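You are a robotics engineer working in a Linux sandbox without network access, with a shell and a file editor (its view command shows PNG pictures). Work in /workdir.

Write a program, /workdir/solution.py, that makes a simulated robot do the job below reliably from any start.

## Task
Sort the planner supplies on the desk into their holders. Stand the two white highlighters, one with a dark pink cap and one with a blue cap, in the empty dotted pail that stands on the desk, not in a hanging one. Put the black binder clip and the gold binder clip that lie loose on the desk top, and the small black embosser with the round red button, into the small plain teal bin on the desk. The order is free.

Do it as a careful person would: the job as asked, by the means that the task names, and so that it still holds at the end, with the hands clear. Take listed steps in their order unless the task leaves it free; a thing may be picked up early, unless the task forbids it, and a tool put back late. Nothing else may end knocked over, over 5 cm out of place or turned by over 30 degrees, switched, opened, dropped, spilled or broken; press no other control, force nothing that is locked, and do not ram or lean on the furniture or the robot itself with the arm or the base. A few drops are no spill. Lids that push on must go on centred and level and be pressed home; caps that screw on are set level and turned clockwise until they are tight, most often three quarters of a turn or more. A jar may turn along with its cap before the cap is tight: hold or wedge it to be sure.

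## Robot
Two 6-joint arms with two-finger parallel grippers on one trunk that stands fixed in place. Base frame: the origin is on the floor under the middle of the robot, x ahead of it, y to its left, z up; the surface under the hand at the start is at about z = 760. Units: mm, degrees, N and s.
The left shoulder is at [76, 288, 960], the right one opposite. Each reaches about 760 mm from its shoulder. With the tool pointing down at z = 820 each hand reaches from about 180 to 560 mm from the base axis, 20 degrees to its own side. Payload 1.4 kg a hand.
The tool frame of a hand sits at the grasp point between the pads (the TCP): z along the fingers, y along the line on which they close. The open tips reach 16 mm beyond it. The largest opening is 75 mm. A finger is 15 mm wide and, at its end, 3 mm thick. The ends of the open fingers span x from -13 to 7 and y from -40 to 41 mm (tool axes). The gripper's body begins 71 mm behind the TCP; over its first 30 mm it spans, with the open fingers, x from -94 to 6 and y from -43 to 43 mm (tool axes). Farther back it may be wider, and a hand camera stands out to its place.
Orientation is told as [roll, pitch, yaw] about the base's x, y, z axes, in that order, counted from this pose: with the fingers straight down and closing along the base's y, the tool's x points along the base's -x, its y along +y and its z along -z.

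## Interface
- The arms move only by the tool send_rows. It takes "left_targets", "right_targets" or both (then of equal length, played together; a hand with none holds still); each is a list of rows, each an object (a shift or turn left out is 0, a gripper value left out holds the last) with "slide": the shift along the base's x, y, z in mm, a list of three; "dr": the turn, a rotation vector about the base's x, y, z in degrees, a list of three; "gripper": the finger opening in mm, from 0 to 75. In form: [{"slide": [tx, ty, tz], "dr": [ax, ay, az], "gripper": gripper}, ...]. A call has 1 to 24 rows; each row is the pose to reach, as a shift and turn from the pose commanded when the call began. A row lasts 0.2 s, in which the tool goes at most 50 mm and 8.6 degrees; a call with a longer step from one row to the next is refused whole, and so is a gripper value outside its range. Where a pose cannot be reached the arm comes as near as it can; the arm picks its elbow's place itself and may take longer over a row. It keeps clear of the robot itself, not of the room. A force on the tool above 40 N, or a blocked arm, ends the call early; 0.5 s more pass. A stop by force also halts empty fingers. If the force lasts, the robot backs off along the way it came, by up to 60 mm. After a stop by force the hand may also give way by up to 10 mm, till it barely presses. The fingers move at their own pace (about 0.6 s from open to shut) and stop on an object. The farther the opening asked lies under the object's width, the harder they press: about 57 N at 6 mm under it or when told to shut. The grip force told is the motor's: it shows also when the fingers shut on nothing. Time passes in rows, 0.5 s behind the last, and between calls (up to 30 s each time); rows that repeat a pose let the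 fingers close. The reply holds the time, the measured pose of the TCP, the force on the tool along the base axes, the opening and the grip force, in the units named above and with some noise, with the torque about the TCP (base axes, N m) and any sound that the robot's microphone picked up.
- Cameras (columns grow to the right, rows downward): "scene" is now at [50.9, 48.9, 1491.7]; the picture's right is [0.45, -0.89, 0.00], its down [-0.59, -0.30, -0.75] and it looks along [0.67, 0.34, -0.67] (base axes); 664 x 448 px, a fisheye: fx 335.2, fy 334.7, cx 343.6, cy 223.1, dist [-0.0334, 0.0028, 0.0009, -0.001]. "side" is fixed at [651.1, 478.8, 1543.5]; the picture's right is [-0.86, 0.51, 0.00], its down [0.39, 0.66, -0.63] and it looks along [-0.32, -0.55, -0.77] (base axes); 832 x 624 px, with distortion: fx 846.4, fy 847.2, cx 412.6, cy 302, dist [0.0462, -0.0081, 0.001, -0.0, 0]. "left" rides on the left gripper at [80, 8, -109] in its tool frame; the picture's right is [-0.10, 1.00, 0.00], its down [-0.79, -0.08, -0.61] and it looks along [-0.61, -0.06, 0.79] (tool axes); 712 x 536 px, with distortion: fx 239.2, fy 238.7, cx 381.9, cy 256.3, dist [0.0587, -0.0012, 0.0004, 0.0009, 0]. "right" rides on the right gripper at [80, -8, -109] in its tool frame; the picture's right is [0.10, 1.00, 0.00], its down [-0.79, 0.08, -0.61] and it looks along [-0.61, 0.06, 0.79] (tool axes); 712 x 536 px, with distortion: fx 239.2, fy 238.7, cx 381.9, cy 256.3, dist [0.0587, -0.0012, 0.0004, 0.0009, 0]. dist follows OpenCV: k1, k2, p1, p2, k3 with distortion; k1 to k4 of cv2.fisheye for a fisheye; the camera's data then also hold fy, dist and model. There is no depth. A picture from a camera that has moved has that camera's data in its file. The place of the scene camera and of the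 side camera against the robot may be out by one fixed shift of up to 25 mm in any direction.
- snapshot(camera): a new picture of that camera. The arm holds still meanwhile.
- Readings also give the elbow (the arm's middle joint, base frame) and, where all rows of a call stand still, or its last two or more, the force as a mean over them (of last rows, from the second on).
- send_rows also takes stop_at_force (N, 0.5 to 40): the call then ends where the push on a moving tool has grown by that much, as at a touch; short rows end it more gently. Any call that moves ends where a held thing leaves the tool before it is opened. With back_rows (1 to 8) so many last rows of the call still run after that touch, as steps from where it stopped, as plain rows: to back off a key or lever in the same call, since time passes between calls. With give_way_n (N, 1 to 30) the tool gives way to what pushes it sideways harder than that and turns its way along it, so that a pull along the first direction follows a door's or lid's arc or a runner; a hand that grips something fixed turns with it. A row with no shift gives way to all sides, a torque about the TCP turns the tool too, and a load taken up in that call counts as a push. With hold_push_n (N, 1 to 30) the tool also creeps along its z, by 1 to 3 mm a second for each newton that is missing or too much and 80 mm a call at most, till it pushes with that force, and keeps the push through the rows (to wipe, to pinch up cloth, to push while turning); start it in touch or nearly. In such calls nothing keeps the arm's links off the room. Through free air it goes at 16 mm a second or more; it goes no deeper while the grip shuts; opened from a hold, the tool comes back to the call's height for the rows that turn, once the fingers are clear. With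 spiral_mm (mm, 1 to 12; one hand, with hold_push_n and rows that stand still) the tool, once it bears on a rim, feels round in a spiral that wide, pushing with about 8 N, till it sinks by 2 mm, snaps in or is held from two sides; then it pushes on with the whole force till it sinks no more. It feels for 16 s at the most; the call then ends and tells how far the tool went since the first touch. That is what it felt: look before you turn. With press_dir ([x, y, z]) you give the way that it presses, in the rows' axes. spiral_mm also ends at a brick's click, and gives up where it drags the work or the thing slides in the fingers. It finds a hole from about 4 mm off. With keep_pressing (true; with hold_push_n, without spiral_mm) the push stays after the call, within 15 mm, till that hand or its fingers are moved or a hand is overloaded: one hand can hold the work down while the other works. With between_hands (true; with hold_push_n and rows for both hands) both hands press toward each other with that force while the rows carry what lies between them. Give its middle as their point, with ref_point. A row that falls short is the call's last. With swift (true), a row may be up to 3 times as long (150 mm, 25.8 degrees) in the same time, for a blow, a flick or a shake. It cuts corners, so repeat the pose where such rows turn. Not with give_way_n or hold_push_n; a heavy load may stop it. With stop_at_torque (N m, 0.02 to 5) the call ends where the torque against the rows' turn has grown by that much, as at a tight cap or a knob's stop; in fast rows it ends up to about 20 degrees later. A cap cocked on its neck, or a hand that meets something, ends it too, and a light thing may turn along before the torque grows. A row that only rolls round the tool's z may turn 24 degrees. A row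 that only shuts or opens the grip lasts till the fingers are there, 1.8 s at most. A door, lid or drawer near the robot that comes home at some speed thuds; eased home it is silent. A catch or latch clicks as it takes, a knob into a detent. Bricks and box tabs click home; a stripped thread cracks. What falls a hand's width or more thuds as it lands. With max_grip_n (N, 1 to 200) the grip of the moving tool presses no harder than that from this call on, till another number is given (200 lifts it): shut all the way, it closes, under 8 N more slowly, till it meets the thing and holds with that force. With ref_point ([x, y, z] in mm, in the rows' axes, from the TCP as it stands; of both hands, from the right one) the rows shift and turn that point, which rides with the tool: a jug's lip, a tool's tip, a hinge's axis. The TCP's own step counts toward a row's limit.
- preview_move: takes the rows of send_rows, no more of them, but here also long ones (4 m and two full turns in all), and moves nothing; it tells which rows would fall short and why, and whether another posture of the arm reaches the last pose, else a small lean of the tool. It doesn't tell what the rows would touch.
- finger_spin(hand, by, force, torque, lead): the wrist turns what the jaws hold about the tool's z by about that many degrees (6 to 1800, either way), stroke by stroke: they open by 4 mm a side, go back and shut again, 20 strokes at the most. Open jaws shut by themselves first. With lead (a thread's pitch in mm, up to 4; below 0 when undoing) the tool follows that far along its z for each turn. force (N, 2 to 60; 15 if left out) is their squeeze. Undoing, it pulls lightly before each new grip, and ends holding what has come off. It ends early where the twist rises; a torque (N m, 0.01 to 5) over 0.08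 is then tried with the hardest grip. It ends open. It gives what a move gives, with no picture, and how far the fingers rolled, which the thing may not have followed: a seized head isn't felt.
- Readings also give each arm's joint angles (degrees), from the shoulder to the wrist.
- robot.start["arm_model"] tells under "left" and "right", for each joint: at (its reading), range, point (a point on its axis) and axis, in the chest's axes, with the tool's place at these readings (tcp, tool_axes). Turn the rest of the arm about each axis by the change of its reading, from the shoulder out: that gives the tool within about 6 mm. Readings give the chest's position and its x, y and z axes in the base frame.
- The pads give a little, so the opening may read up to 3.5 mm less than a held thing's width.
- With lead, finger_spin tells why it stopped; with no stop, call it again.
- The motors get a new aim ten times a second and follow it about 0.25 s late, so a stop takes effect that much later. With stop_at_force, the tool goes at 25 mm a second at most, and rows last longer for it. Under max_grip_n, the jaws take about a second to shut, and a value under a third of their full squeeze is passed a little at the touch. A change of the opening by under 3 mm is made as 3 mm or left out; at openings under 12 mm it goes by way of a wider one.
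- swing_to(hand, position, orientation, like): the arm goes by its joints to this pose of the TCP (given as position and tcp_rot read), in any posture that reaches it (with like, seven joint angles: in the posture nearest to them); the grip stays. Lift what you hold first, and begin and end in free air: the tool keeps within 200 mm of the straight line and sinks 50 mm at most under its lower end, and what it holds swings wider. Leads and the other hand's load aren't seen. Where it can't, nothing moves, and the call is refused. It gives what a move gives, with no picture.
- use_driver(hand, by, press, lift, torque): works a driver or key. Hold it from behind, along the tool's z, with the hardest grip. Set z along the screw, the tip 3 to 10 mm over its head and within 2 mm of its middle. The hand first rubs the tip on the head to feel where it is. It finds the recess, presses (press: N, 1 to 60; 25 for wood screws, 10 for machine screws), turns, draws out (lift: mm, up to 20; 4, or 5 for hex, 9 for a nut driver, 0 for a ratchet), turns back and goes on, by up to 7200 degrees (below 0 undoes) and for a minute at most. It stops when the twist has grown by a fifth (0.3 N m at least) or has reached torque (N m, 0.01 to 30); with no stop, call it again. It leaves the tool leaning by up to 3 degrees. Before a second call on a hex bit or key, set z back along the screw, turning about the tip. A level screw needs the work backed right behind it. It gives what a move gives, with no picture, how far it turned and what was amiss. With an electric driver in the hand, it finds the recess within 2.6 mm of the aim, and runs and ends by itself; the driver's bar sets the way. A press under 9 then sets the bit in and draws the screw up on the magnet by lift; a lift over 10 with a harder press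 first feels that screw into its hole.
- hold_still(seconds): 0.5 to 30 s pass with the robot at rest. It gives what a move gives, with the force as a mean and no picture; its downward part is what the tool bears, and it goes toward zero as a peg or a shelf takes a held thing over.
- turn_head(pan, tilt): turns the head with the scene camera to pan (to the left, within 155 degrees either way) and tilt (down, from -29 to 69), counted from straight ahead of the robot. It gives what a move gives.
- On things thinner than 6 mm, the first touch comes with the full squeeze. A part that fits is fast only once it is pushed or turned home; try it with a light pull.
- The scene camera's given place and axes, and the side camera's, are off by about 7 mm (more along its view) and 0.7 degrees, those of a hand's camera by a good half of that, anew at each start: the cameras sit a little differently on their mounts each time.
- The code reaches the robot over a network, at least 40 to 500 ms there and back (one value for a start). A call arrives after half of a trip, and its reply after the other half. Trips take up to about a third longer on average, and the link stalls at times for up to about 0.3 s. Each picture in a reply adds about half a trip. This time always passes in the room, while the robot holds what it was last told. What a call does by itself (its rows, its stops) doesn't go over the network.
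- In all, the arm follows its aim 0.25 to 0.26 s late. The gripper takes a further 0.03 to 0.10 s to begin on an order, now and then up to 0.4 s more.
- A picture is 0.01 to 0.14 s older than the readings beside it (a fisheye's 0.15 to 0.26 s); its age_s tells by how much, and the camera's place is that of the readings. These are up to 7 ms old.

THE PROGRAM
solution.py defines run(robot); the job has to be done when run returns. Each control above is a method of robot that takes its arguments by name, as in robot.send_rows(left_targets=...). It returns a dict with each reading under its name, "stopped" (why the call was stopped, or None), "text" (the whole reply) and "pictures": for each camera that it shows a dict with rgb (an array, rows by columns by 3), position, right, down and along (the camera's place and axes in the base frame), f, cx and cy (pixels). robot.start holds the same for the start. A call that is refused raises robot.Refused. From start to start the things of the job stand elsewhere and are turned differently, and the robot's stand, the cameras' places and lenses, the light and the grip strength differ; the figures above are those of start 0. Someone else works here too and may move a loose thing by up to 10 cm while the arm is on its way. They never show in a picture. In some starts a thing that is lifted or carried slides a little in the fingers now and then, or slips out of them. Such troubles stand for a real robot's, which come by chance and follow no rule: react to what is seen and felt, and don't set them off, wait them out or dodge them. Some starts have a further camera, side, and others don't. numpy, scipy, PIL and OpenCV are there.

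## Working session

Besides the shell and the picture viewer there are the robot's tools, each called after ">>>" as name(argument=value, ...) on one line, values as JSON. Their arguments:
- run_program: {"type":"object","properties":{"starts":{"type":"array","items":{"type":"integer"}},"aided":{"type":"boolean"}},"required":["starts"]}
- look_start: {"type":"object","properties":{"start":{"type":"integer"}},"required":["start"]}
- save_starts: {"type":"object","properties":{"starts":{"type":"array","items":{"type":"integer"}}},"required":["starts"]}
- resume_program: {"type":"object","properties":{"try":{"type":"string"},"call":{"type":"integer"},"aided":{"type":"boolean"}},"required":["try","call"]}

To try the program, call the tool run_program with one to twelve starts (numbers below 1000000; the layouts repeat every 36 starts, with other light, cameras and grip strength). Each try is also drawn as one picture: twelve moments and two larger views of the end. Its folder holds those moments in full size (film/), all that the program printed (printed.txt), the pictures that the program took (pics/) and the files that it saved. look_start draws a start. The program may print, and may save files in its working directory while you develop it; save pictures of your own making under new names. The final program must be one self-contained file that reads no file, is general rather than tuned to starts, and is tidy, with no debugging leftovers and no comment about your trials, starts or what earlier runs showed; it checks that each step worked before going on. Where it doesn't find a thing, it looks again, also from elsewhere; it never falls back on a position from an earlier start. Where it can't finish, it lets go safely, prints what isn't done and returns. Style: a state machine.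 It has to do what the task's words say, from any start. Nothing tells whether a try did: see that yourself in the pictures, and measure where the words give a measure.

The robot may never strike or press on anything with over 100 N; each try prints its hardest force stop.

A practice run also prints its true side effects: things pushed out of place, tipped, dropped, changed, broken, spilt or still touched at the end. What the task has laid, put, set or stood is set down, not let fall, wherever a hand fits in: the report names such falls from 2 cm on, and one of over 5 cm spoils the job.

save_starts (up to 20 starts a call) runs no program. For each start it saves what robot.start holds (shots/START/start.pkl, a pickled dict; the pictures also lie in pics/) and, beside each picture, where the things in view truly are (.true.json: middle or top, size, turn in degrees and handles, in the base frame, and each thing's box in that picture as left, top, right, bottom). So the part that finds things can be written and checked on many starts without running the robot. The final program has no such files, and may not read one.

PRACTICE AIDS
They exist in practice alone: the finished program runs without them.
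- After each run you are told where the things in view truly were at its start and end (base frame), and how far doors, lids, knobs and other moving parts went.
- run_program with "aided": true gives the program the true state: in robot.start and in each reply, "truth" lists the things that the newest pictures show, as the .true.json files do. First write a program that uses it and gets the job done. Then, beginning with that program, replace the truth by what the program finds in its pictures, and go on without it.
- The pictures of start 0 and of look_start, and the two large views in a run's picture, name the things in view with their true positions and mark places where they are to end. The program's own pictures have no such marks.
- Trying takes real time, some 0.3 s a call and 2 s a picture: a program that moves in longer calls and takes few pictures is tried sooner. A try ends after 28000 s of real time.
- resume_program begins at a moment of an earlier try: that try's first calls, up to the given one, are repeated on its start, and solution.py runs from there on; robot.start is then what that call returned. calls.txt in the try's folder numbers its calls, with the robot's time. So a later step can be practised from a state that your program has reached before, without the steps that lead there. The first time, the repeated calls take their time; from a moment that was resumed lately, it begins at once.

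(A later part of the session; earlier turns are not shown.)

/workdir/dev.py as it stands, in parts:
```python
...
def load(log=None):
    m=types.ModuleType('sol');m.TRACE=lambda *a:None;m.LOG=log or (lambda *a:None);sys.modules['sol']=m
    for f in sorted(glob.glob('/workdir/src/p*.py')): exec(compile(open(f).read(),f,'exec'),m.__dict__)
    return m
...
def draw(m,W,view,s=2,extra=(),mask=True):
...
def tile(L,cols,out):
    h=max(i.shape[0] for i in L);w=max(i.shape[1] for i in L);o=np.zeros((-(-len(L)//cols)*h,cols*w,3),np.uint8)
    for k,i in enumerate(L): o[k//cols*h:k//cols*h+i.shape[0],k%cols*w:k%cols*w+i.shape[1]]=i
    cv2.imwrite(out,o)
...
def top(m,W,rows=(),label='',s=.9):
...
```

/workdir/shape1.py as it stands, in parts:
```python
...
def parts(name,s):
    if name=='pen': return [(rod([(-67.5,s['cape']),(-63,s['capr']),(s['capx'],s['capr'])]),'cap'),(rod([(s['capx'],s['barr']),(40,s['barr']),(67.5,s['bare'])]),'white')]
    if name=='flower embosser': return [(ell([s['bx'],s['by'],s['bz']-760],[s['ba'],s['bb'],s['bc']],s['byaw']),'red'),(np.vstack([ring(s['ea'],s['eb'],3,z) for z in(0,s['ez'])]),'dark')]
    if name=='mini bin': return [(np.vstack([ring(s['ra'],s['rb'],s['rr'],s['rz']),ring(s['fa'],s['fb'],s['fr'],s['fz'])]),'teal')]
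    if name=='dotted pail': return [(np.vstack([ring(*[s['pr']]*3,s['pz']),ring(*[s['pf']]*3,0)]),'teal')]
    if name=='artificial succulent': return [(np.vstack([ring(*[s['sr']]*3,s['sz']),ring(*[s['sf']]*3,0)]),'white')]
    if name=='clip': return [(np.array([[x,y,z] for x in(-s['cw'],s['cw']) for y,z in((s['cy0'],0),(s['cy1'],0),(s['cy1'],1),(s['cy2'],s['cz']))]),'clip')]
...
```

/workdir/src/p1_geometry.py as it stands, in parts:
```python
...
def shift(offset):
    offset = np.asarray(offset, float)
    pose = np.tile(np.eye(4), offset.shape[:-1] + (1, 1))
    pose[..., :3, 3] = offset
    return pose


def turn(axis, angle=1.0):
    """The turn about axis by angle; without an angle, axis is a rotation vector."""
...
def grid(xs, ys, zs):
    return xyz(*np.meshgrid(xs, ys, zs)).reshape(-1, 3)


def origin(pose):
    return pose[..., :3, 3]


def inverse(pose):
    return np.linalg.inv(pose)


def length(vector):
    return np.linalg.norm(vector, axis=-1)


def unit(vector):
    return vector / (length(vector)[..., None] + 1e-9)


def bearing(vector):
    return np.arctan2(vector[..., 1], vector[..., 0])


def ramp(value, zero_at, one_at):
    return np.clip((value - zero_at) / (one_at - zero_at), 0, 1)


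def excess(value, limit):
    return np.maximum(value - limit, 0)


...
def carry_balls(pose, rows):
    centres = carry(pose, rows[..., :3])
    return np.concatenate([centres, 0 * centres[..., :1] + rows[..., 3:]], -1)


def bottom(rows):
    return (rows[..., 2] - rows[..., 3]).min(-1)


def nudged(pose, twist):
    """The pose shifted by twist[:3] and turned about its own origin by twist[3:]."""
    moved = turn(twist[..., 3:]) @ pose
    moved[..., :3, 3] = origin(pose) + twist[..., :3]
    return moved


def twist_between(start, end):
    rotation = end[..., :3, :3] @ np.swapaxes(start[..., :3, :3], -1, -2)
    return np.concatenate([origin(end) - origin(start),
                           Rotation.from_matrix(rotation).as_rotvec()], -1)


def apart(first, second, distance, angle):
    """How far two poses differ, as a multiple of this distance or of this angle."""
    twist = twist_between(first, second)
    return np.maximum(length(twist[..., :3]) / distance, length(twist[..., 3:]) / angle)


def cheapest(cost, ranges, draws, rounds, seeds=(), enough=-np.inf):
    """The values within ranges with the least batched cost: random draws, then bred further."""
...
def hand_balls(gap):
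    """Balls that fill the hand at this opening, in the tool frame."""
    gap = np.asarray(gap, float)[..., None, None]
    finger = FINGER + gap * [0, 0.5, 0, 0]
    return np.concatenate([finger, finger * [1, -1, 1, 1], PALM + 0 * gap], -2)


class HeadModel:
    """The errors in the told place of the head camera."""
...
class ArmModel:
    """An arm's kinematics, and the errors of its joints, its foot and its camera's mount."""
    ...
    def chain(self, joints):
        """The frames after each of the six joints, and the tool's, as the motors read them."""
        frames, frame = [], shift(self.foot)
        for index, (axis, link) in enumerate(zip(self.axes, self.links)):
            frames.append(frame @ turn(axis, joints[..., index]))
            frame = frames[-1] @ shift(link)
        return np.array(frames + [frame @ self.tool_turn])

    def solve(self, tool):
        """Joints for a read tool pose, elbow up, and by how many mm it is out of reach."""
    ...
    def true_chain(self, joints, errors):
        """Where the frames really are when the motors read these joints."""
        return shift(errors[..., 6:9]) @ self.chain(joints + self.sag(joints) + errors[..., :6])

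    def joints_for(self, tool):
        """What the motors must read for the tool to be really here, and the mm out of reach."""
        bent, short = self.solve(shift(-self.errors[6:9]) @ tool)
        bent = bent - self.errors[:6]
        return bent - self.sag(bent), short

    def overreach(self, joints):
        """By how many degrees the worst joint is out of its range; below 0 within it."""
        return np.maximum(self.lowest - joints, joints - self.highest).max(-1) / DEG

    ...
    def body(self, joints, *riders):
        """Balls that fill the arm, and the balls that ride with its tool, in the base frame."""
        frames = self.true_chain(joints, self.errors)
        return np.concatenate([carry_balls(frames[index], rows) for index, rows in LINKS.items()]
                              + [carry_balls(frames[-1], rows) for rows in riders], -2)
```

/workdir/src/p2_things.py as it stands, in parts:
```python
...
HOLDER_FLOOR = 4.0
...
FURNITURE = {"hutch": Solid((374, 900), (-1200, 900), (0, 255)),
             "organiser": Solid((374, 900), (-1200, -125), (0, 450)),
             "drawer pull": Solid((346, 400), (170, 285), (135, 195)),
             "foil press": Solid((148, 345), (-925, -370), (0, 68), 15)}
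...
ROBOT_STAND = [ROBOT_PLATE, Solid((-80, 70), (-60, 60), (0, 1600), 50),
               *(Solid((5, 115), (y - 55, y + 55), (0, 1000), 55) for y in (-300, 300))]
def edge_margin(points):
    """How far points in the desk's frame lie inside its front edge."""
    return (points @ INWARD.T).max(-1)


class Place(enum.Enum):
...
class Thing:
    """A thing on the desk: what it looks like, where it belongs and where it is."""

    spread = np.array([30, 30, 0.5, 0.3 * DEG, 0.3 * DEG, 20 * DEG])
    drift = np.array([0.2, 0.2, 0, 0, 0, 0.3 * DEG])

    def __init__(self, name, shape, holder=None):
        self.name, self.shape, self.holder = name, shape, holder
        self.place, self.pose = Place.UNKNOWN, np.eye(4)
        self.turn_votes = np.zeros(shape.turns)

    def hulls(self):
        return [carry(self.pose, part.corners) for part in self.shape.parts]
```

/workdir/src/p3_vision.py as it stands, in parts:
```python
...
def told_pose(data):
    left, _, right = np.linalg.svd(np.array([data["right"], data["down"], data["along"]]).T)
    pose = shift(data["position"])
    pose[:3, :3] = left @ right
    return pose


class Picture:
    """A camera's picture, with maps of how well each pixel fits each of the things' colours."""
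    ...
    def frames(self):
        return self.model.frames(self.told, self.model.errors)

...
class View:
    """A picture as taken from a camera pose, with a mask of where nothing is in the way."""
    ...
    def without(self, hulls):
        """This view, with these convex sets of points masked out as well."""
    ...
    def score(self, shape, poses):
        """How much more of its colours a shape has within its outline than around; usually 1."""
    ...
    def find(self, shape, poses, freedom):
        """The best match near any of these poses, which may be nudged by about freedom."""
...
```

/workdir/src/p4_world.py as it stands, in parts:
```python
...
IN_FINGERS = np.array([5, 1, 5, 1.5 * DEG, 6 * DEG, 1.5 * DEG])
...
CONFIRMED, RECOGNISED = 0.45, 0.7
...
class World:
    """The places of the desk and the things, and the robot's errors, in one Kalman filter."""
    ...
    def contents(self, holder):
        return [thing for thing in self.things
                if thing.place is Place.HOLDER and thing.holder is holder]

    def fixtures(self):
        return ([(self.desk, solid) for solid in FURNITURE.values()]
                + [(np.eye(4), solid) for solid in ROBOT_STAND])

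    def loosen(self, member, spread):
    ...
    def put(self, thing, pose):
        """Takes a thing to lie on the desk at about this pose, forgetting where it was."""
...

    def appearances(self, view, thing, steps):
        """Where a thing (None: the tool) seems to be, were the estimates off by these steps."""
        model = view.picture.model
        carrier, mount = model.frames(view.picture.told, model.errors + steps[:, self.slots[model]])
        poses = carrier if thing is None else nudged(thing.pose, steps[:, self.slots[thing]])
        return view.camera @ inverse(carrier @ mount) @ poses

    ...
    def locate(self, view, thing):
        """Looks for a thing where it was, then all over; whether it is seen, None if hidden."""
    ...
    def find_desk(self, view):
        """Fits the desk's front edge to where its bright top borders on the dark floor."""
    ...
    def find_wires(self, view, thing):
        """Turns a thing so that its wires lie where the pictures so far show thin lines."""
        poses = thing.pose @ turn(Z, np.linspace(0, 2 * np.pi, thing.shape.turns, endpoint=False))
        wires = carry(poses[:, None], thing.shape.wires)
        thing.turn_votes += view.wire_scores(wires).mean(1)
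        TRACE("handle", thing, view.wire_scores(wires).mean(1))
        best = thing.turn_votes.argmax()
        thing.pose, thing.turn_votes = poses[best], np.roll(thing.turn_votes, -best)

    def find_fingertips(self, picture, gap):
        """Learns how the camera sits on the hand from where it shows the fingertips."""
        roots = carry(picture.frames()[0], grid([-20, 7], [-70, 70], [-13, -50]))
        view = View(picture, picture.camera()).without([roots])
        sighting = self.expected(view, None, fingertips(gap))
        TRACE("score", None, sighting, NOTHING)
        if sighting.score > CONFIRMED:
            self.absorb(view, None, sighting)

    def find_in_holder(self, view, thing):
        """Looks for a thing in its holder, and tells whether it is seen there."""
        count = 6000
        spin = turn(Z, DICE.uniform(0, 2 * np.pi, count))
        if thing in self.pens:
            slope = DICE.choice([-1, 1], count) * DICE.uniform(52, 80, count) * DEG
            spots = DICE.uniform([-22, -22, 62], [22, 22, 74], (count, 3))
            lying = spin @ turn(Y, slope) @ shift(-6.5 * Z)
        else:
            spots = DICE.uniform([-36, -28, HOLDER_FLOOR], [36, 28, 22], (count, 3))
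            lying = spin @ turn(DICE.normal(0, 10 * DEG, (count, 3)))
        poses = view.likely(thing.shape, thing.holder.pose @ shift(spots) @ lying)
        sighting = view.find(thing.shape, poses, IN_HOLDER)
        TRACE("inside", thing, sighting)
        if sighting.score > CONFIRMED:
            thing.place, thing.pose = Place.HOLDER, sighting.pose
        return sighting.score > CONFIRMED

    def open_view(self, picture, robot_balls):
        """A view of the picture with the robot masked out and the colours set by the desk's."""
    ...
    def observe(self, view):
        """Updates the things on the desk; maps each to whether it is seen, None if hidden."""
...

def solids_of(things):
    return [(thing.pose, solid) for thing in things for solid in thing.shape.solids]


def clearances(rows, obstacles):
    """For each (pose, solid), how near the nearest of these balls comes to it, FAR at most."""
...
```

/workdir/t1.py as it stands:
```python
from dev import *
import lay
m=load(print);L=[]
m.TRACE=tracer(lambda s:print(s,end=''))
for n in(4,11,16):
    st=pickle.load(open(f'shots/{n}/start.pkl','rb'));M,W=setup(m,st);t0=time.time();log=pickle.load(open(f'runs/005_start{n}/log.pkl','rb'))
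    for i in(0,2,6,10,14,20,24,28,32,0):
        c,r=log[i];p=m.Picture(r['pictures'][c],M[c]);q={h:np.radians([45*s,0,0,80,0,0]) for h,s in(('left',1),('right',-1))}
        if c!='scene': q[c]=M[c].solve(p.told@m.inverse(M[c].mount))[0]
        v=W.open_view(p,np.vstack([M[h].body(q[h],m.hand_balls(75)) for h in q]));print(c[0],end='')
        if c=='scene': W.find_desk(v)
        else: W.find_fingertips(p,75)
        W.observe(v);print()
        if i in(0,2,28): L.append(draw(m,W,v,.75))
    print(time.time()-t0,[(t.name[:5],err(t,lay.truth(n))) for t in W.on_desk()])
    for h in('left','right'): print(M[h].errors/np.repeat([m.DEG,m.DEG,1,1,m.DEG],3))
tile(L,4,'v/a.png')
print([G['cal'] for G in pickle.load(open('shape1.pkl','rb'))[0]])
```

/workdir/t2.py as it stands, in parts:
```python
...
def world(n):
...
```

View /workdir/v/a.png

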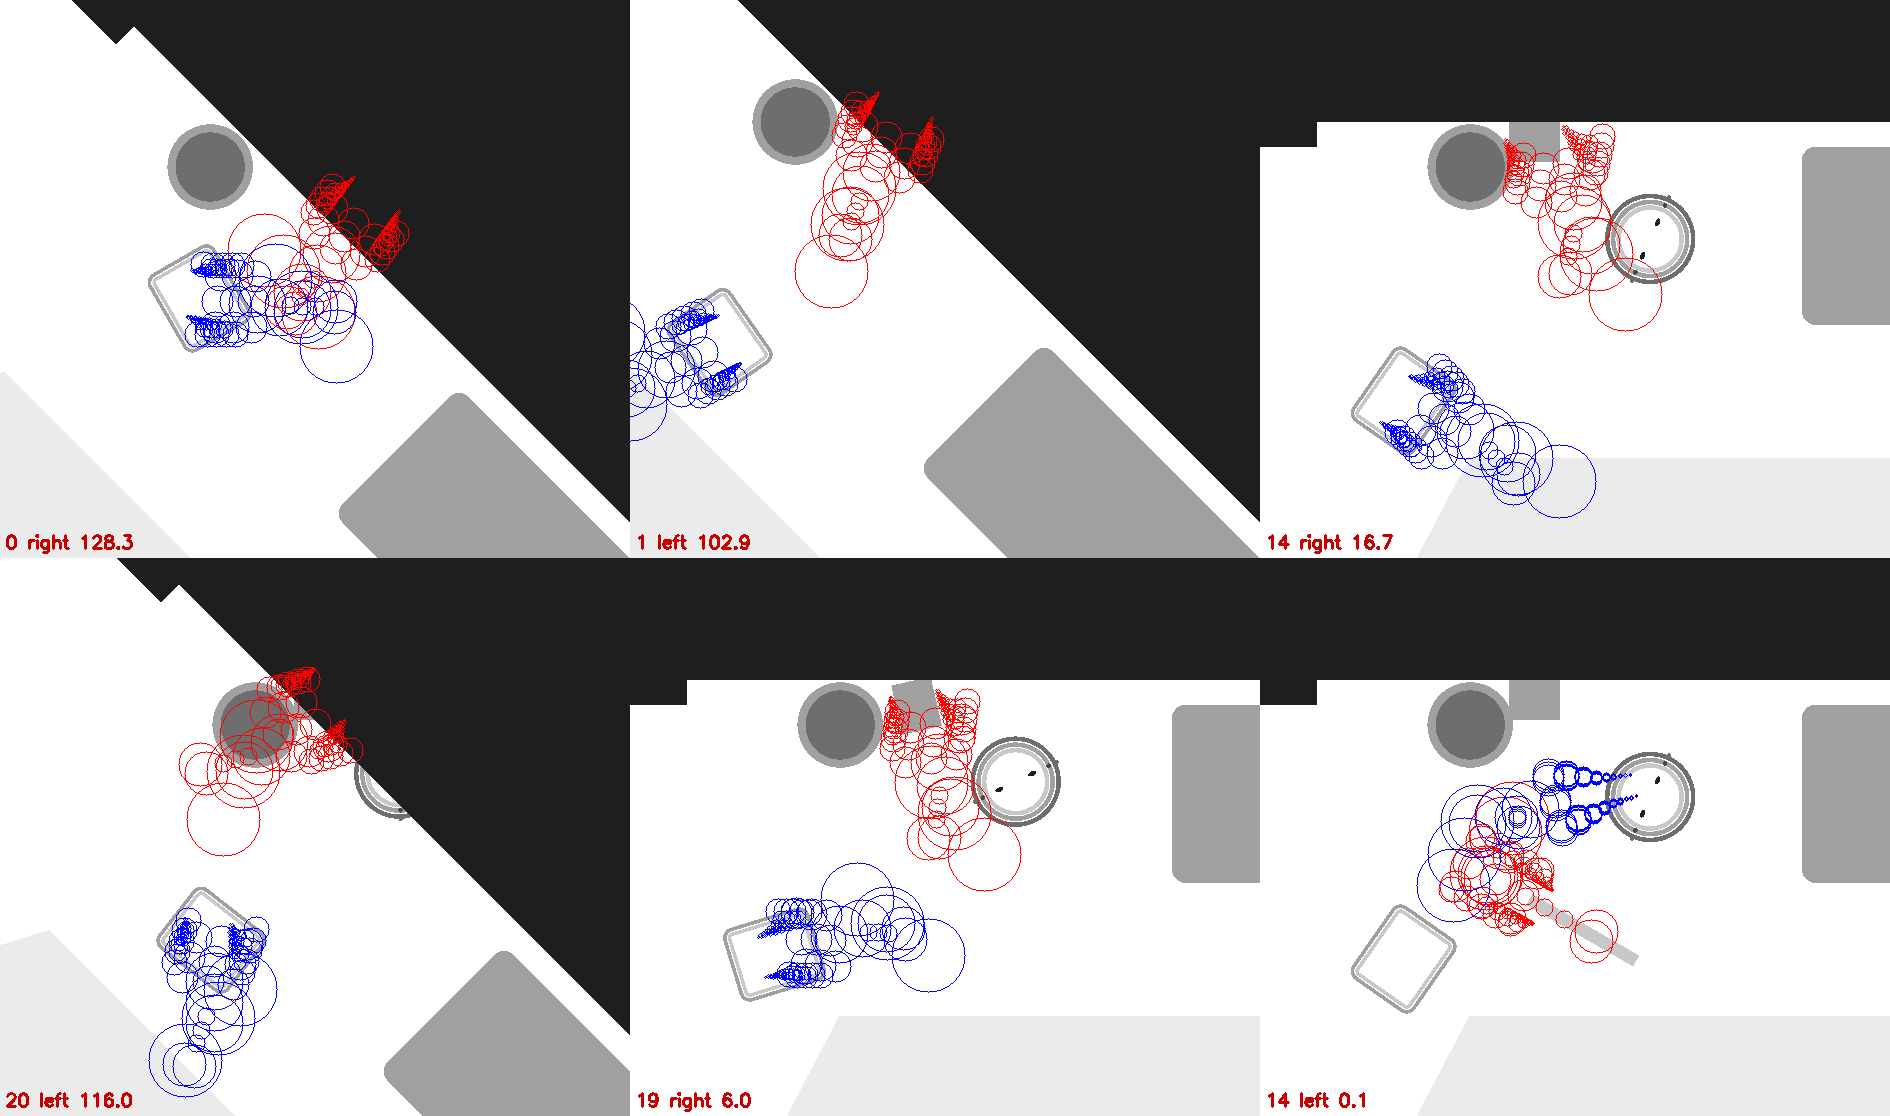

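```bash
cd /workdir; cat > src/p5_plan.py <<'E'
# ---------------------------------------------------------------------------- planning

# A straight stroke of the tool from hover to end, with the widest finger gap that it needs.
Stroke = namedtuple("Stroke", "hover end gap")

# A plan is a choice of values for a Pickup or a SetDown, with the stroke and cost they give.
Plan = namedtuple("Plan", "cost stroke choices values")
COMFORTABLE, TOLERABLE = 5.0, 20.0
LET_GO = 9.0

# Joint motions that bend a way: swing the arm, and tilt the upper arm, forearm or hand alone.
DETOURS = np.array([[1, 0, 0, 0, 0, 0], [0, 1, -1, 0, 0, 0], [0, 0, 1, -1, 0, 0],
                    [0, 0, 0, 1, 0, 0]])


def crowding(room, wanted):
    """The cost of clearances: small while they are below wanted, steep once they near a touch."""
    return ramp(room, wanted, 0) ** 2 + excess(3, room)


def desk_room(rows):
    """The clearance of balls over the desk; small ones count as clear even when they touch it."""
    return (rows[..., 2] - 1.25 * rows[..., 3]).min(-1) - DESK_Z + 10


def strain(model, joints):
    """The cost of joints near or beyond the ends of their ranges."""
    return crowding(3 - model.overreach(joints), 15)


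def reach(model, tools):
    joints, short = model.joints_for(tools)
    return joints, strain(model, joints) + short


def pinch_width(shape, held):
    return np.ptp(carry(held, shape.parts[0].corners)[..., 1], axis=-1)


def swept(model, stroke, stations, *load):
    """The balls of arm, hand and load at stations along a stroke, and the cost of reaching it."""
    joints, cost = reach(model, np.array([stroke.hover, stroke.end]))
    hover, end = model.body(joints, hand_balls(stroke.gap), *load)
    return hover + np.multiply.outer(stations, end - hover), cost.max(0)


class Choices:
    """A family of strokes, given by ranges of values that rate() turns into strokes and costs."""

    ranges = ()

    def rate(self, values):
        raise NotImplementedError

    def plan(self, values):
        strokes, costs = self.rate(values[None])
        return Plan(costs[0], Stroke(*(item[0] for item in strokes)), self, values)

    def best(self, seed, leeway):
        """The best plan whose values differ from the seed by this share of the ranges at most."""
        low, high = np.array(self.ranges).T
        ranges = np.clip(seed + np.outer([-leeway, leeway], high - low), low, high).T
        draws, rounds = (500, 16) if leeway > 0.5 else (100, 4)
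        return self.plan(cheapest(lambda v: self.rate(v)[1], ranges, draws, rounds, [seed])[0])


class Pickup(Choices):
    """The ways for one arm to grip a thing, facing it from one side."""

    def __init__(self, world, model, thing, side):
        self.world, self.model, self.thing, self.side = world, model, thing, side
        pinch = thing.shape.pinch
        self.ranges = [(-pinch.play, pinch.play), (-25 * DEG, 65 * DEG), (-15 * DEG, 15 * DEG),
                       (-pinch.slide, pinch.slide), (pinch.beyond, 10), (-40 * DEG, 70 * DEG),
                       (10, 28)]

    def rate(self, values):
        skew, pitch, roll, slide, beyond, slant, slack = values.T
        shape, pose, pinch = self.thing.shape, self.thing.pose, self.thing.shape.pinch
        upright = turn(Z, bearing(pose[:3, 0]) + pinch.facing + self.side + skew) @ turn(X, roll)
        end = (shift(carry(pose, pinch.point + xyz(slide, 0, 0))) @ upright @ turn(Y, -pitch)
               @ DOWN @ shift(xyz(0, 0, -beyond)))
        gap = np.minimum(pinch_width(shape, inverse(end) @ pose) + slack, 75)
        rise = excess(DESK_Z + 0.5, bottom(carry_balls(end, hand_balls(gap)[:, :-len(PALM)])))
        end = shift(xyz(0, 0, rise)) @ end
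        stroke = Stroke(shift(75 * (upright @ turn(Y, -slant))[:, :3, 2]) @ end, end, gap)
        rows, cost = swept(self.model, stroke, [0, 0.4, 0.75, 1])
        room = clearances(rows, self.world.obstacles(self.thing))
        cost += crowding(room.min(1), 18).sum(0) + crowding(room[:, 0].min(0), 35)
        cost += crowding(desk_room(rows[-1]), 10) + (rise / 4) ** 2
        cost += 0.3 * np.sin(2 * skew) ** 2 + 0.15 * np.sin(skew) ** 2
        cost += ramp(slack, 28, 10) ** 2 + (beyond - pinch.beyond) / 15
        cost += 0.3 * pitch**2 + 4 * roll**2 + 0.2 * slant**2 + excess(slant, pitch + 10 * DEG)
        return stroke, cost


class SetDown(Choices):
    """The ways for one arm to set a thing down in a holder or, with none, on the desk."""

    def __init__(self, world, model, thing, holder):
        self.world, self.model, self.thing, self.holder = world, model, thing, holder
        if holder is None:
            lean, area, drop, sidestep, self.rise = 0, [(60, 260), (-380, 120)], (1, 1), 0, 60
        elif holder is world.pail:
            lean, area, drop, sidestep, self.rise = 22 * DEG, [(-32, 32)] * 2, (5, 10), 45, 135
        else:
            lean = (28 if thing in world.clips else 7) * DEG
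            area, drop, sidestep, self.rise = [(-35, 35)] * 2, (3, 40), 0, 90
        self.ranges = [(-np.pi, np.pi), (-lean, lean), (-lean, lean), *area, drop,
                       (-sidestep, sidestep), (-sidestep, sidestep)]

    def floor(self):
        return self.holder.pose @ shift(HOLDER_FLOOR * Z) if self.holder else self.world.desk

    def levelled(self, held):
        """The attitude of the tool, nearest to straight down, with the load the right way up."""
        up = held[..., :3, 2]
        if self.holder is self.world.pail:
            up = held[..., :3, 0] * np.where(inverse(held)[..., :1, 3] < 0, -1, 1)
        elif self.holder and self.thing in self.world.clips:
            up = -Z
        up = up @ DOWN[:3, :3]
        return turn(unit(np.cross(up, Z)), np.arccos(up[..., 2].clip(-1, 1))) @ DOWN

    def rate(self, values, held=None):
        held = self.thing.held if held is None else held
        heading, roll, pitch, x, y, drop, ahead, aside = values.T
        spot = carry(self.floor(), xyz(x, y, drop))
        facing = turn(Z, bearing(spot - self.model.foot) + heading)
        attitude = facing @ turn(X, roll) @ turn(Y, -pitch) @ self.levelled(held)
        load = carry_balls(held, self.thing.shape.balls)
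        hanging = carry_balls(attitude, load)
        end = shift(spot - xyz(*hanging[..., :2].mean(1).T, bottom(hanging))) @ attitude
        hover = shift(origin(facing @ shift(xyz(ahead, aside, self.rise)))) @ end
        stroke = Stroke(hover, end, pinch_width(self.thing.shape, held) + LET_GO + 0 * drop)
        rows, cost = swept(self.model, stroke, [0, 0.2, 0.35, 0.5, 0.64, 0.78, 0.9, 1], load)
        mates = self.world.contents(self.holder)
        room = clearances(rows, self.world.obstacles(self.thing, *mates))
        cost += crowding(room.min(1), 16 if self.holder else 60).sum(0)
        cost += 0.5 * crowding(room[:, 0].min(0), 30) + crowding(desk_room(rows[-1]), 10)
        cost += 0.3 * crowding(clearances(rows, solids_of(mates)).min(1), 6).sum(0).clip(0, 5)
        cost += 0.03 * heading**2 + 0.6 * (roll**2 + pitch**2) + (drop / 30) ** 2
        return stroke, cost + self.dislike(origin(end @ held), mates)

    def dislike(self, spots, mates):
        """Keeps one end of the bin free for the embosser, and a stop on the desk in easy reach."""
        if self.holder is None:
            return (length(spots[:, :2] - [360, 0.3 * self.model.foot[1]]) / 150) ** 2
        if self.thing not in self.world.clips:
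            return 0
        to_bin = inverse(self.floor())
        along = carry(to_bin, spots)[:, 0]
        end = sum((to_bin @ mate.pose)[0, 3] * (1 if mate in self.world.clips else -5)
                  for mate in mates)
        return (30 - (along * np.sign(end) if mates else abs(along))) / 60


def plan_errand(pickup, set_down):
    """The least cost of a grip and a set-down that go together, and the values for each."""
    count = len(pickup.ranges)

    def cost(values):
        stroke, total = pickup.rate(values[:, :count])
        return total + set_down.rate(values[:, count:], inverse(stroke.end) @ pickup.thing.pose)[1]

    values, least = cheapest(cost, pickup.ranges + set_down.ranges, 600, 22)
    return least, values[:count], values[count:]


def plan_view(world, model, riders, spot, stance):
    """Joints from which the hand camera sees a spot, as near to the stance as is safe.

    A stance is the hand's turn and tilt and the camera's distance from the spot."""
    obstacles, sight_line = world.obstacles(), np.linspace(0.25, 1, 14)[:, None]

    def pose(values):
        turned, tilted, far, ahead = values.T
        attitude = turn(Z, bearing(spot - model.foot) + turned) @ turn(Y, -tilted) @ DOWN
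        in_tool = origin(model.mount) + xyz(far * np.sin(ahead), 0, far * np.cos(ahead))
        return shift(spot) @ attitude @ shift(-in_tool)

    def cost(values):
        joints, total = reach(model, pose(values))
        rows = model.body(joints, *riders)
        room = np.minimum(clearances(rows, obstacles).min(0), desk_room(rows))
        rays = spot + sight_line * (origin(pose(values) @ model.mount) - spot)[:, None]
        blocked = clearances(np.pad(rays, [(0, 0), (0, 0), (0, 1)]), obstacles).min(0)
        off = (values - [*stance, -0.1]) / [1.5, 1, 200, 0.5]
        return total + 2 * crowding(room - 35, 35) + ramp(blocked, 20, 0) + (off**2).sum(1)

    ranges = [(-2, 2), (-20 * DEG, 80 * DEG), (190, 480), (-0.3, 0.05)]
    return model.joints_for(pose(cheapest(cost, ranges, 300, 6)[0][None])[0])[0]


def plan_way(world, model, riders, start, goal):
    """Joints along a smooth way from start to goal, and by how many mm it cuts into anything."""
    along = np.linspace(0, 1, 33)[:, None]
    along = along - 0.1 * np.sin(2 * np.pi * along)
    bulges = np.hstack([15 * along * (1 - along) ** 5, 16 * (along * (1 - along)) ** 2,
                        15 * along**5 * (1 - along)])
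    obstacles = world.obstacles()

    def way(values):
        return start + along * (goal - start) + bulges @ values.reshape(-1, 3, 4) @ DETOURS

    def room(rows):
        least = np.minimum(clearances(rows, obstacles).min(0), desk_room(rows) - 10)
        unavoidable = np.minimum(least[:, :1] + 200 * along.T, least[:, -1:] + 200 * (1 - along.T))
        return least + excess(20, unavoidable)

    def cost(values):
        joints = way(values)
        rows = model.body(joints, *riders)
        each = crowding(room(rows) - 8, 42) + 0.3 * strain(model, joints)
        if len(riders) > 1:
            load = carry(inverse(world.desk), rows[..., -len(riders[1]):, :3].mean(-2))
            each += 0.5 * ramp(edge_margin(load), 70, -70) + (excess(load[..., 2], 100) / 400) ** 2
        return each.mean(1) + 0.4 * each[:, 2:-2].max(1) + 0.3 * (values**2).sum(1)

    seeds = np.linspace(0, 1, 100)[:, None] * DICE.uniform(-0.4, 0.4, (100, 12))
    joints = way(cheapest(cost, [(-0.7, 0.7)] * 12, 0, 8, [seeds], enough=0.04)[0])
    return joints[0], excess(0, room(model.body(joints, *riders)).min())


E
cat > src/p6_job.py <<'E'
# ---------------------------------------------------------------------------- moving

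class Setback(Exception):
    """A step did not go as planned."""


class Arm:
    """One arm: its readings, what it holds, and moves in terms of the tool's true pose."""

    def __init__(self, robot, name, side):
        self.robot, self.name, self.reading = robot, name, robot.start
        self.commanded = self.read_pose()
        camera = told_pose(robot.start["pictures"][name])
        self.model = ArmModel(side, inverse(self.commanded) @ camera)
        self.load = None

    def read_pose(self):
        roll, pitch, yaw = np.radians(self.reading[f"{self.name}_tcp_rot"])
        place = shift(self.reading[f"{self.name}_position"])
        return place @ turn(Z, yaw) @ turn(Y, pitch) @ turn(X, roll) @ DOWN

    def joints(self):
        return self.model.solve(self.read_pose())[0]

    def lead(self):
        """How far the command is ahead of the soft joints."""
        return self.model.solve(self.commanded)[0] - self.joints()

    def tool(self):
        return self.model.true_chain(self.joints(), self.model.errors)[-1]

    def gap(self):
        return self.reading[f"{self.name}_finger_gap"]

    def holds(self):
        """Whether the load is still between the fingers."""
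        return self.load is not None and self.gap() > 5

    def riders(self):
        load = [carry_balls(self.load.held, self.load.shape.balls)] if self.load else []
        return [hand_balls(self.gap()), *load]

    def send(self, poses, gap=None, **options):
        rows = [{"slide": step[:3].tolist(), "dr": np.degrees(step[3:]).tolist()}
                for step in twist_between(self.commanded, poses)]
        if gap is not None:
            rows[0]["gripper"] = float(min(gap, 75))
        try:
            self.reading = self.robot.send_rows(**{f"{self.name}_targets": rows}, **options)
        except self.robot.Refused as refusal:
            raise Setback(f"a move was refused: {refusal}") from refusal
        self.commanded = poses[-1]
        TRACE("sent", None, self, len(rows))
        if self.reading["stopped"] or "out of reach" in self.reading["text"]:
            self.commanded = self.read_pose()
            raise Setback(self.reading["stopped"] or f"the {self.name} arm fell short")

    def follow(self, way, pace, gap=None):
        """Goes along a list of joints at up to pace mm a row, easing in and out of each call."""
        tools = self.model.chain(way)[-1]
        rows = np.r_[0, np.cumsum(apart(tools[:-1], tools[1:], pace, 7.5 * DEG) + 1e-6)]
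        calls = int(np.ceil(rows[-1] / 22))
        speeds = np.r_[0.3, 0.7, np.ones(int(excess(np.ceil(rows[-1] / calls), 2))), 0.7, 0.3]
        for call in range(calls):
            stations = (call + speeds.cumsum() / speeds.sum()) * rows[-1] / calls
            joints = np.array([np.interp(stations, rows, column) for column in way.T]).T
            self.send(self.model.chain(joints)[-1], gap)

    def glide(self, target, pace=12):
        """Moves the tool straight to a pose, with the command kept as far ahead as it is."""
        twists = np.linspace(0, 1, 12)[:, None] * twist_between(self.tool(), target)
        self.follow(self.model.joints_for(nudged(self.tool(), twists))[0] + self.lead(), pace)
        TRACE("glide", None, self, target)

    def settle(self, target, tolerance):
        for _ in range(3):
            if apart(self.tool(), target, tolerance, 3 * DEG) > 1:
                self.glide(target)

    def set_fingers(self, gap, **options):
        self.send(np.array([self.commanded] * 2), gap, **options)


# ---------------------------------------------------------------------------- the job

State = enum.Enum("State", "ORIENT CALIBRATE SURVEY CHOOSE SEARCH APPROACH GRIP LIFT CARRY LOWER "
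                           "RELEASE VERIFY RECOVER FINISH DONE")

HEAD_TILT = 58
CALIBRATION_STANCES = [(0, 10 * DEG, 380), (-70 * DEG, 15 * DEG, 300), (0, 60 * DEG, 330),
                       (70 * DEG, 15 * DEG, 300)]
LOOKING_STANCES = [(0, 0, 270), (70 * DEG, 20 * DEG, 270), (-70 * DEG, 20 * DEG, 270)]
MOST_TRIES, MOST_SETBACKS, MOST_STEPS = 7, 20, 300


class Job:
    """The state machine: each state is a method that does one step and names the next state."""

    def __init__(self, robot):
        self.robot, self.head = robot, HeadModel()
        self.arms = [Arm(robot, "left", 1), Arm(robot, "right", -1)]
        self.world = World([self.head] + [arm.model for arm in self.arms])
        self.supplies = [*self.world.clips, *self.world.pens, self.world.embosser]
        self.tries, self.searches, self.setbacks = Counter(), Counter(), 0
        self.views_to_take = [(arm, stance) for arm in self.arms for stance in CALIBRATION_STANCES]
        self.unconfirmed = set()
        self.arm, self.thing = self.arms[0], None
        self.plan = self.next_plan = self.way_out = None

    def run(self):
        state, steps = State.ORIENT, 0
        while state is not State.DONE:
            LOG("\n==", state.name, self.thing and self.thing.name, self.arm.name)
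            try:
                state = getattr(self, state.name.lower())()
            except Setback as setback:
                print(f"{state.name.lower()}: {setback}")
                self.setbacks += 1
                state = State.RECOVER
            steps += 1
            if state is not State.DONE and (self.setbacks > MOST_SETBACKS or steps > MOST_STEPS):
                state = State.FINISH

    # ------------------------------------------------------------------------ means

    def view_from(self, arm=None):
        """Takes a picture with an arm's camera or the head's, and notes what it shows in hand."""
        name, model = (arm.name, arm.model) if arm else ("scene", self.head)
        picture = Picture(self.robot.snapshot(camera=name)["pictures"][name], model)
        bodies = [each.model.body(each.joints(), hand_balls(each.gap())) for each in self.arms]
        view = self.world.open_view(picture, np.vstack(bodies))
        TRACE("view", None, self, view)
        if arm and arm.load:
            find_in_fingers(view, arm.load)
        elif arm and arm.gap() > 25:
            self.world.find_fingertips(picture, arm.gap())
        if self.arm.load:
            self.arm.load.pose = self.arm.tool() @ self.arm.load.held
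            view = view.without(self.arm.load.hulls())
        return view

    def look(self, arm=None):
        return self.world.observe(self.view_from(arm))

    def travel(self, arm, goal, gap=None):
        """Takes an arm through free air to these joints, once the other arm is out of the way."""
        if goal is not arm.model.parked:
            self.park(*(other for other in self.arms if other is not arm))
        riders = [hand_balls(max(arm.gap(), gap or 0)), *arm.riders()[1:]]
        for _ in range(3):
            way, cut = plan_way(self.world, arm.model, riders, arm.joints(), goal)
            if cut == 0:
                lead = np.outer(np.linspace(1, 0, len(way)), arm.lead())
                return arm.follow(way + lead, 28 if arm.load else 42, gap)
        raise Setback(f"no free way for the {arm.name} arm")

    def park(self, *arms):
        for arm in arms:
            if abs(arm.joints() - arm.model.parked).max() > 6 * DEG:
                self.travel(arm, arm.model.parked)

    def face(self, arm, spot, stance):
        self.travel(arm, plan_view(self.world, arm.model, [hand_balls(75)], spot, stance), 75)

    def nearest_arm(self, spot):
        return min(self.arms, key=lambda arm: length(spot - arm.model.foot))

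    def go_to_hover(self, gap=None):
        self.travel(self.arm, self.arm.model.joints_for(self.plan.stroke.hover)[0], gap)

    def aim(self, watched, leeway=0.0):
        """Looks at the watched thing and updates the plan; tells whether the plan still fits."""
        seen = self.look(self.arm).get(watched, True)
        if not seen and (leeway or seen is False):
            from_head = self.look()[watched]
            if not from_head and False in (seen, from_head):
                raise Setback(f"the {watched.name} is not where it was")
        old, choices = self.plan, self.plan.choices
        self.plan = choices.plan(old.values)
        if apart(self.plan.stroke.end, old.stroke.end, 20 if leeway else 12, 20 * DEG) > 1:
            return False
        if leeway:
            self.plan = choices.best(old.values, leeway)
        LOG(" cost", round(old.cost, 2), round(self.plan.cost, 2), self.plan.values)
        return self.plan.cost < max(old.cost + 4, 2 * COMFORTABLE)

    def close_in(self, watched):
        """Goes down the stroke in stages, aiming anew at each; backs out if the plan is void."""
        def station(share):
            hover, end, _ = self.plan.stroke
            return nudged(hover, share * twist_between(hover, end))

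        if self.aim(watched, leeway=0.06):
            self.arm.settle(station(0), 8)
            self.way_out = station(0)
            self.arm.glide(station(0.2))
            self.arm.glide(station(0.55))
            if self.aim(watched):
                self.arm.settle(station(0.55), 5)
                self.arm.glide(station(0.88))
                self.arm.settle(station(1), 1.6)
                if self.aim(watched):
                    self.arm.settle(station(1), 3)
                    return True
        self.back_out()
        return False

    def back_out(self):
        if self.way_out is not None:
            self.arm.glide(self.way_out, 16)
            self.way_out = None

    def best_errand(self, thing, holder):
        """The cheapest way to take a thing there: its cost, the arm, and the two plans."""
        errands = []
        for arm in self.arms:
            set_down = SetDown(self.world, arm.model, thing, holder)
            for side in (0, np.pi):
                pickup = Pickup(self.world, arm.model, thing, side)
                cost, first, second = plan_errand(pickup, set_down)
                errands.append((cost, arm, pickup.plan(first), Plan(cost, None, set_down, second)))
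        LOG(" errands", thing.name, holder and holder.name, [round(float(e[0]), 1) for e in errands])
        return min(errands, key=lambda errand: errand[0])

    # ------------------------------------------------------------------------ states

    def orient(self):
        """Parks the arms, finds the desk and turns the head to it."""
        self.park(*self.arms)
        for pan in (0, -35, 35):
            self.robot.turn_head(pan=pan, tilt=HEAD_TILT)
            view = self.view_from()
            self.world.find_desk(view)
            if self.world.desk is not None:
                facing = np.degrees(bearing(origin(self.world.desk @ shift([200, -120, 0]))))
                if abs(facing - pan) > 15:
                    self.robot.turn_head(pan=float(facing), tilt=HEAD_TILT)
                    view = self.view_from()
                self.world.observe(view)
                return State.CALIBRATE
        print("The desk was not found.")
        return State.FINISH

    def calibrate(self):
        """Looks at the things from several postures of each arm, which shows the arms' errors."""
        if not self.views_to_take:
            return State.SURVEY
        arm, stance = self.views_to_take.pop(0)
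        spot = origin(self.world.desk @ shift([170, -130 + 0.25 * arm.model.foot[1], 0]))
        self.face(arm, spot, stance)
        self.look(arm)
        return State.CALIBRATE

    def survey(self):
        """Looks over the whole desk with the arms out of the way."""
        self.park(*self.arms)
        view = self.view_from()
        for thing, seen in self.world.observe(view).items():
            if seen is False and thing not in self.world.bystanders:
                thing.place = Place.UNKNOWN
        self.world.find_desk(view)
        return State.CHOOSE

    def choose(self):
        """Picks the next thing and plans its errand, if need be with a stop on the desk."""
        due = [thing for thing in self.supplies
               if thing.place is not Place.HOLDER and self.tries[thing] < MOST_TRIES]
        for thing in [self.world.bin, self.world.pail, *due]:
            if thing.place is Place.UNKNOWN and self.searches[thing] < 2:
                self.thing = thing
                return State.SEARCH
        errands = []
        for thing in due:
            if thing.place is thing.holder.place is Place.DESK:
                errands.append(self.best_errand(thing, thing.holder))
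                if errands[-1][0] > COMFORTABLE:
                    cost, *rest = self.best_errand(thing, None)
                    errands.append((cost + 2.5, *rest))
                if errands[-1][0] < COMFORTABLE:
                    break
        errands = [errand for errand in errands if errand[0] < TOLERABLE]
        if not errands:
            return State.FINISH
        _, self.arm, self.plan, self.next_plan = min(errands, key=lambda errand: errand[0])
        self.thing = self.plan.choices.thing
        self.tries[self.thing] += 1
        return State.APPROACH

    def search(self):
        """Looks for a missing thing from close by, first where it was last and in its holder."""
        thing = self.thing
        spots = carry(self.world.desk, grid([90, 300], [-380, -130, 120], 0))
        if self.tries[thing]:
            spots = [xyz(*origin(thing.pose)[:2], DESK_Z), origin(thing.holder.pose), *spots]
        self.searches[thing] += 1
        for spot in spots:
            arm = self.nearest_arm(spot)
            self.face(arm, spot, LOOKING_STANCES[self.searches[thing] - 1])
            view = self.view_from(arm)
            if (self.world.observe(view)[thing]
                    or self.tries[thing] and self.world.find_in_holder(view, thing, RECOGNISED)):
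                self.searches[thing] = 0
                break
        return State.CHOOSE

    def approach(self):
        self.go_to_hover(self.plan.stroke.gap)
        return State.GRIP if self.close_in(self.thing) else State.CHOOSE

    def grip(self):
        arm, thing = self.arm, self.thing
        arm.set_fingers(0, max_grip_n=thing.shape.pinch.force)
        held = inverse(arm.tool()) @ thing.pose
        if not 0.55 < arm.gap() / pinch_width(thing.shape, held) < 1.4:
            raise Setback(f"the fingers missed the {thing.name}")
        thing.held = shift(-carry(held, thing.shape.pinch.point[None])[0, 1] * Y) @ held
        arm.load, thing.place = thing, Place.HAND
        return State.LIFT

    def lift(self):
        self.back_out()
        self.look(self.arm)
        if not self.arm.holds():
            raise Setback(f"the {self.thing.name} did not come along")
        return State.CARRY

    def carry(self):
        """Plans the set-down for the way the thing really sits in the fingers, and goes there."""
        self.plan = self.next_plan = self.next_plan.choices.best(self.next_plan.values, 1)
        if self.plan.cost > COMFORTABLE or self.tries[self.thing] > MOST_TRIES:
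            on_desk = SetDown(self.world, self.arm.model, self.thing, None)
            self.plan = on_desk.best(np.mean(on_desk.ranges, 1), 1)
        LOG(" cost", round(self.plan.cost, 2), self.plan.values)
        self.go_to_hover()
        return State.LOWER

    def lower(self):
        if self.close_in(self.plan.choices.holder):
            return State.RELEASE
        self.tries[self.thing] += 0.5
        return State.CARRY

    def release(self):
        arm, thing = self.arm, self.thing
        if not arm.holds():
            raise Setback(f"the {thing.name} has left the fingers")
        self.world.let_go(thing, arm.tool() @ thing.held, self.plan.choices.holder)
        arm.load = None
        arm.set_fingers(arm.gap() + LET_GO)
        self.back_out()
        return State.VERIFY if thing.place is Place.HOLDER else State.SURVEY

    def verify(self):
        """Looks for the thing in its holder, and if it does not show there, on the desk."""
        arm, thing = self.arm, self.thing
        self.unconfirmed.discard(thing)
        for stance in LOOKING_STANCES:
            self.face(arm, origin(thing.pose), stance)
            view = self.view_from(arm)
            self.world.observe(view)
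            if self.world.find_in_holder(view, thing, CONFIRMED):
                return State.SURVEY
        self.park(arm)
        view = self.view_from()
        if not (self.world.find_in_holder(view, thing, CONFIRMED) or self.world.locate(view, thing)):
            self.unconfirmed.add(thing)
        return State.SURVEY

    def recover(self):
        """Gets the hand clear after a setback, and goes on with or without its load."""
        arm = self.arm
        if arm.load and not arm.holds():
            arm.load.place, arm.load.pose = Place.UNKNOWN, arm.tool() @ arm.load.held
            arm.load = None
        if arm.load is None and self.way_out is not None:
            arm.set_fingers(self.plan.stroke.gap)
        try:
            self.back_out()
        finally:
            self.way_out = None
        if arm.load:
            self.look()
            self.tries[arm.load] += 1
            return State.CARRY
        return State.ORIENT if self.world.desk is None else State.CALIBRATE

    def finish(self):
        """Leaves the hands empty and clear, and tells what is not done."""
        try:
            if self.arm.holds():
                self.back_out()
                on_desk = SetDown(self.world, self.arm.model, self.arm.load, None)
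                self.plan = on_desk.best(np.mean(on_desk.ranges, 1), 1)
                self.go_to_hover()
                self.way_out = self.plan.stroke.hover
                self.arm.settle(self.plan.stroke.end, 3)
                self.release()
            self.back_out()
            self.park(*self.arms)
        except Setback as setback:
            print(f"The hands could not be cleared: {setback}")
        for thing in self.supplies:
            if thing.place is not Place.HOLDER:
                print(f"Not done: the {thing.name} is not in the {thing.holder.name}.")
            elif thing in self.unconfirmed or thing.holder.place is not Place.DESK:
                print(f"The {thing.name} was put in the {thing.holder.name}, but is not seen there.")
            else:
                print(f"Done: the {thing.name} is in the {thing.holder.name}.")
        return State.DONE


def run(robot):
    Job(robot).run()
E
python3 - <<'E'
s=open('src/p4_world.py').read()
s=s.replace('''        return ([(self.desk, solid) for solid in FURNITURE.values()]
                + [(np.eye(4), solid) for solid in ROBOT_STAND])
''','''        return ([(self.desk, solid) for solid in FURNITURE.values() if self.desk is not None]
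                + [(np.eye(4), solid) for solid in ROBOT_STAND])

    def obstacles(self, *left_out):
        """Each solid that the arms have to avoid, with its pose."""
        things = self.on_desk() + self.contents(self.pail) + self.contents(self.bin)
        return self.fixtures() + solids_of([thing for thing in things if thing not in left_out])
''')
s=s.replace('''    def appearances(''','''    def let_go(self, thing, pose, holder):
        """Takes a thing to come to rest below this pose, in a holder or on the desk."""
        flat = shift(xyz(*origin(pose)[:2], DESK_Z)) @ turn(Z, bearing(pose[:3, 0]))
        if holder is None:
            self.put(thing, flat)
        else:
            thing.place = Place.HOLDER
            thing.pose = pose if holder is self.pail else shift(HOLDER_FLOOR * Z) @ flat

    def appearances(''')
s=s.replace("def find_in_holder(self, view, thing):","def find_in_holder(self, view, thing, least_score):").replace('''        if sighting.score > CONFIRMED:
            thing.place, thing.pose = Place.HOLDER, sighting.pose
        return sighting.score > CONFIRMED''','''        if sighting.score > least_score:
            thing.place, thing.pose = Place.HOLDER, sighting.pose
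        return sighting.score > least_score''')
s=s.replace('''        poses = thing.pose @ turn(Z, np.linspace(0, 2 * np.pi, thing.shape.turns, endpoint=False))
''','''        angles = np.linspace(0, 2 * np.pi, thing.shape.turns, endpoint=False)
        poses = thing.pose @ turn(Z, angles)
''').replace("best = thing.turn_votes.argmax()","best = (thing.turn_votes + 0.002 * np.cos(angles)).argmax()")
s=s.replace('''def solids_of(''','''def find_in_fingers(view, thing):
    """Updates how a thing sits in the hand whose camera gave this view."""
    view = View(view.picture, view.picture.frames()[1], view.mask)
    slips = np.linspace(0, 2.5, 600)[:, None] * IN_FINGERS * DICE.normal(size=(600, 6))
    sighting = view.find(thing.shape, nudged(np.eye(4), slips) @ thing.held, IN_FINGERS)
    TRACE("held", thing, sighting, view.score(thing.shape, thing.held[None])[0])
    if sighting.score > CONFIRMED:
        thing.held = sighting.pose


def solids_of(''')
open('src/p4_world.py','w').write(s)
s=open('src/p2_things.py').read()
s=s.replace('''        self.turn_votes = np''','''        self.held = None
        self.turn_votes = np''').replace('''"""A thing on the desk: what it looks like, where it belongs and where it is."""''','''"""A thing: its shape, its holder, and its pose in the base frame and, held, in the tool's."""''')
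open('src/p2_things.py','w').write(s)
E
cat > devtail.py <<'E'


# ---- development recorder
import pickle as _pk, time as _tm, traceback as _tb, builtins as _bi
np.set_printoptions(precision=1, suppress=True, linewidth=200)
_OUT, _CALLS, _SNAP, _PEND = [], [], [], []
def LOG(*a): _OUT.append(' '.join(np.array2string(x,precision=2) if isinstance(x,np.ndarray) else str(x) for x in a))
def print(*a): _bi.print(*a); LOG('\n!!', *a)
def _flush():
    if _PEND:
        j, v, before, bodies, k = _PEND.pop(); _SNAP.append(dict(k=k, before=before, after=_state(j), bodies=bodies, camera=v.picture.camera()))
def _state(j):
    w = j.world
    return _pk.loads(_pk.dumps(dict(errors=[x.errors for x in w.models], cov=w.covariance, desk=w.desk, colours=[w.desk_colours.get(x) for x in w.models], gaps=[a.gap() for a in j.arms],
        things=[(t.place.name, t.pose, t.held, t.turn_votes) for t in w.things])))
def TRACE(k, t, *a):
    out = _OUT.append; n = t.name[:5].strip() if t else 'tips'
    if k == 'score': out(f' {n} {a[0].score:.2f}' + (f'/{a[1].score:.2f}' if a[1].pose is not None else ''))
    if k == 'chi' and a[0] > 12: out(f'({a[0]:.0f})')
    if k == 'inside': out(f' inside:{n} {a[0].score:.2f}')
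    if k == 'held': out(f' held:{n} {a[1]:.2f}>{a[0].score:.2f} {twist_between(t.held, a[0].pose) / [1, 1, 1, DEG, DEG, DEG]}')
    if k == 'view':
        j = a[0]; out(f'\n  pic {len(_CALLS)} {_CALLS[-1][1]["camera"]}:')
        _PEND.append((j, a[1], _state(j), np.vstack([e.model.body(e.joints(), hand_balls(e.gap())) for e in j.arms]), len(_CALLS) - 1))
    if k == 'sent':
        r = a[0]; out(f'\n    {len(_CALLS)} {r.name[0]} t{r.reading["time"]:.0f} n{a[1]} at{origin(r.tool())} lag{origin(r.read_pose()) - origin(r.commanded)} F{np.round(r.reading[r.name + "_wrist_force"]).astype(int)} g{r.gap()}')
        extra = [f'{x}: {y}' for x, y in r.reading.items() if not x.startswith(('left_', 'right_', 'chest', 'head', 'time', 'text', 'pictures', 'truth')) and 'allow' not in x and y]
        if extra: out(' ## ' + '; '.join(extra))
    if k == 'glide': out(f' err{origin(a[0].tool()) - origin(a[1])}')
class _Rec:
    def __init__(s, r): s.r, s.start, s.Refused = r, r.start, r.Refused
    def __getattr__(s, name):
        def f(**kw):
            _flush(); rep = getattr(s.r, name)(**kw)
            _CALLS.append((name, kw, {k: ({c: {x: y for x, y in p.items() if x != 'rgb'} for c, p in v.items()} if k == 'pictures' else v) for k, v in rep.items()})); return rep
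        return f
def run(robot):
    t0, c0 = _tm.time(), _tm.process_time()
    try: Job(_Rec(robot)).run()
    except Exception: print(_tb.format_exc()[-900:])
    finally:
        _flush(); print(f'real {_tm.time() - t0:.0f} cpu {_tm.process_time() - c0:.0f} calls {len(_CALLS)} pics {len(_SNAP)}')
        open('dev.txt', 'w').write(''.join(_OUT) + '\n')
        st = dict(robot.start); st['pictures'] = {c: {x: y for x, y in p.items() if x != 'rgb'} for c, p in st['pictures'].items()}
        _pk.dump((st, _CALLS, _SNAP), open('dev.pkl', 'wb'))
E
cat > build.py <<'E'
import glob,re,sys
s=''.join(open(f).read() for f in sorted(glob.glob('/workdir/src/p*.py')))
if sys.argv[1:]==['final']: s=re.sub(r'(?m)^ *(TRACE|LOG)\(.*\n','',s)
else: s+=open('/workdir/devtail.py').read()
compile(s,'solution.py','exec');open('/workdir/solution.py','w').write(s);print(s.count('\n'),'lines')
E
python3 build.py
```

```text
1538 lines
```

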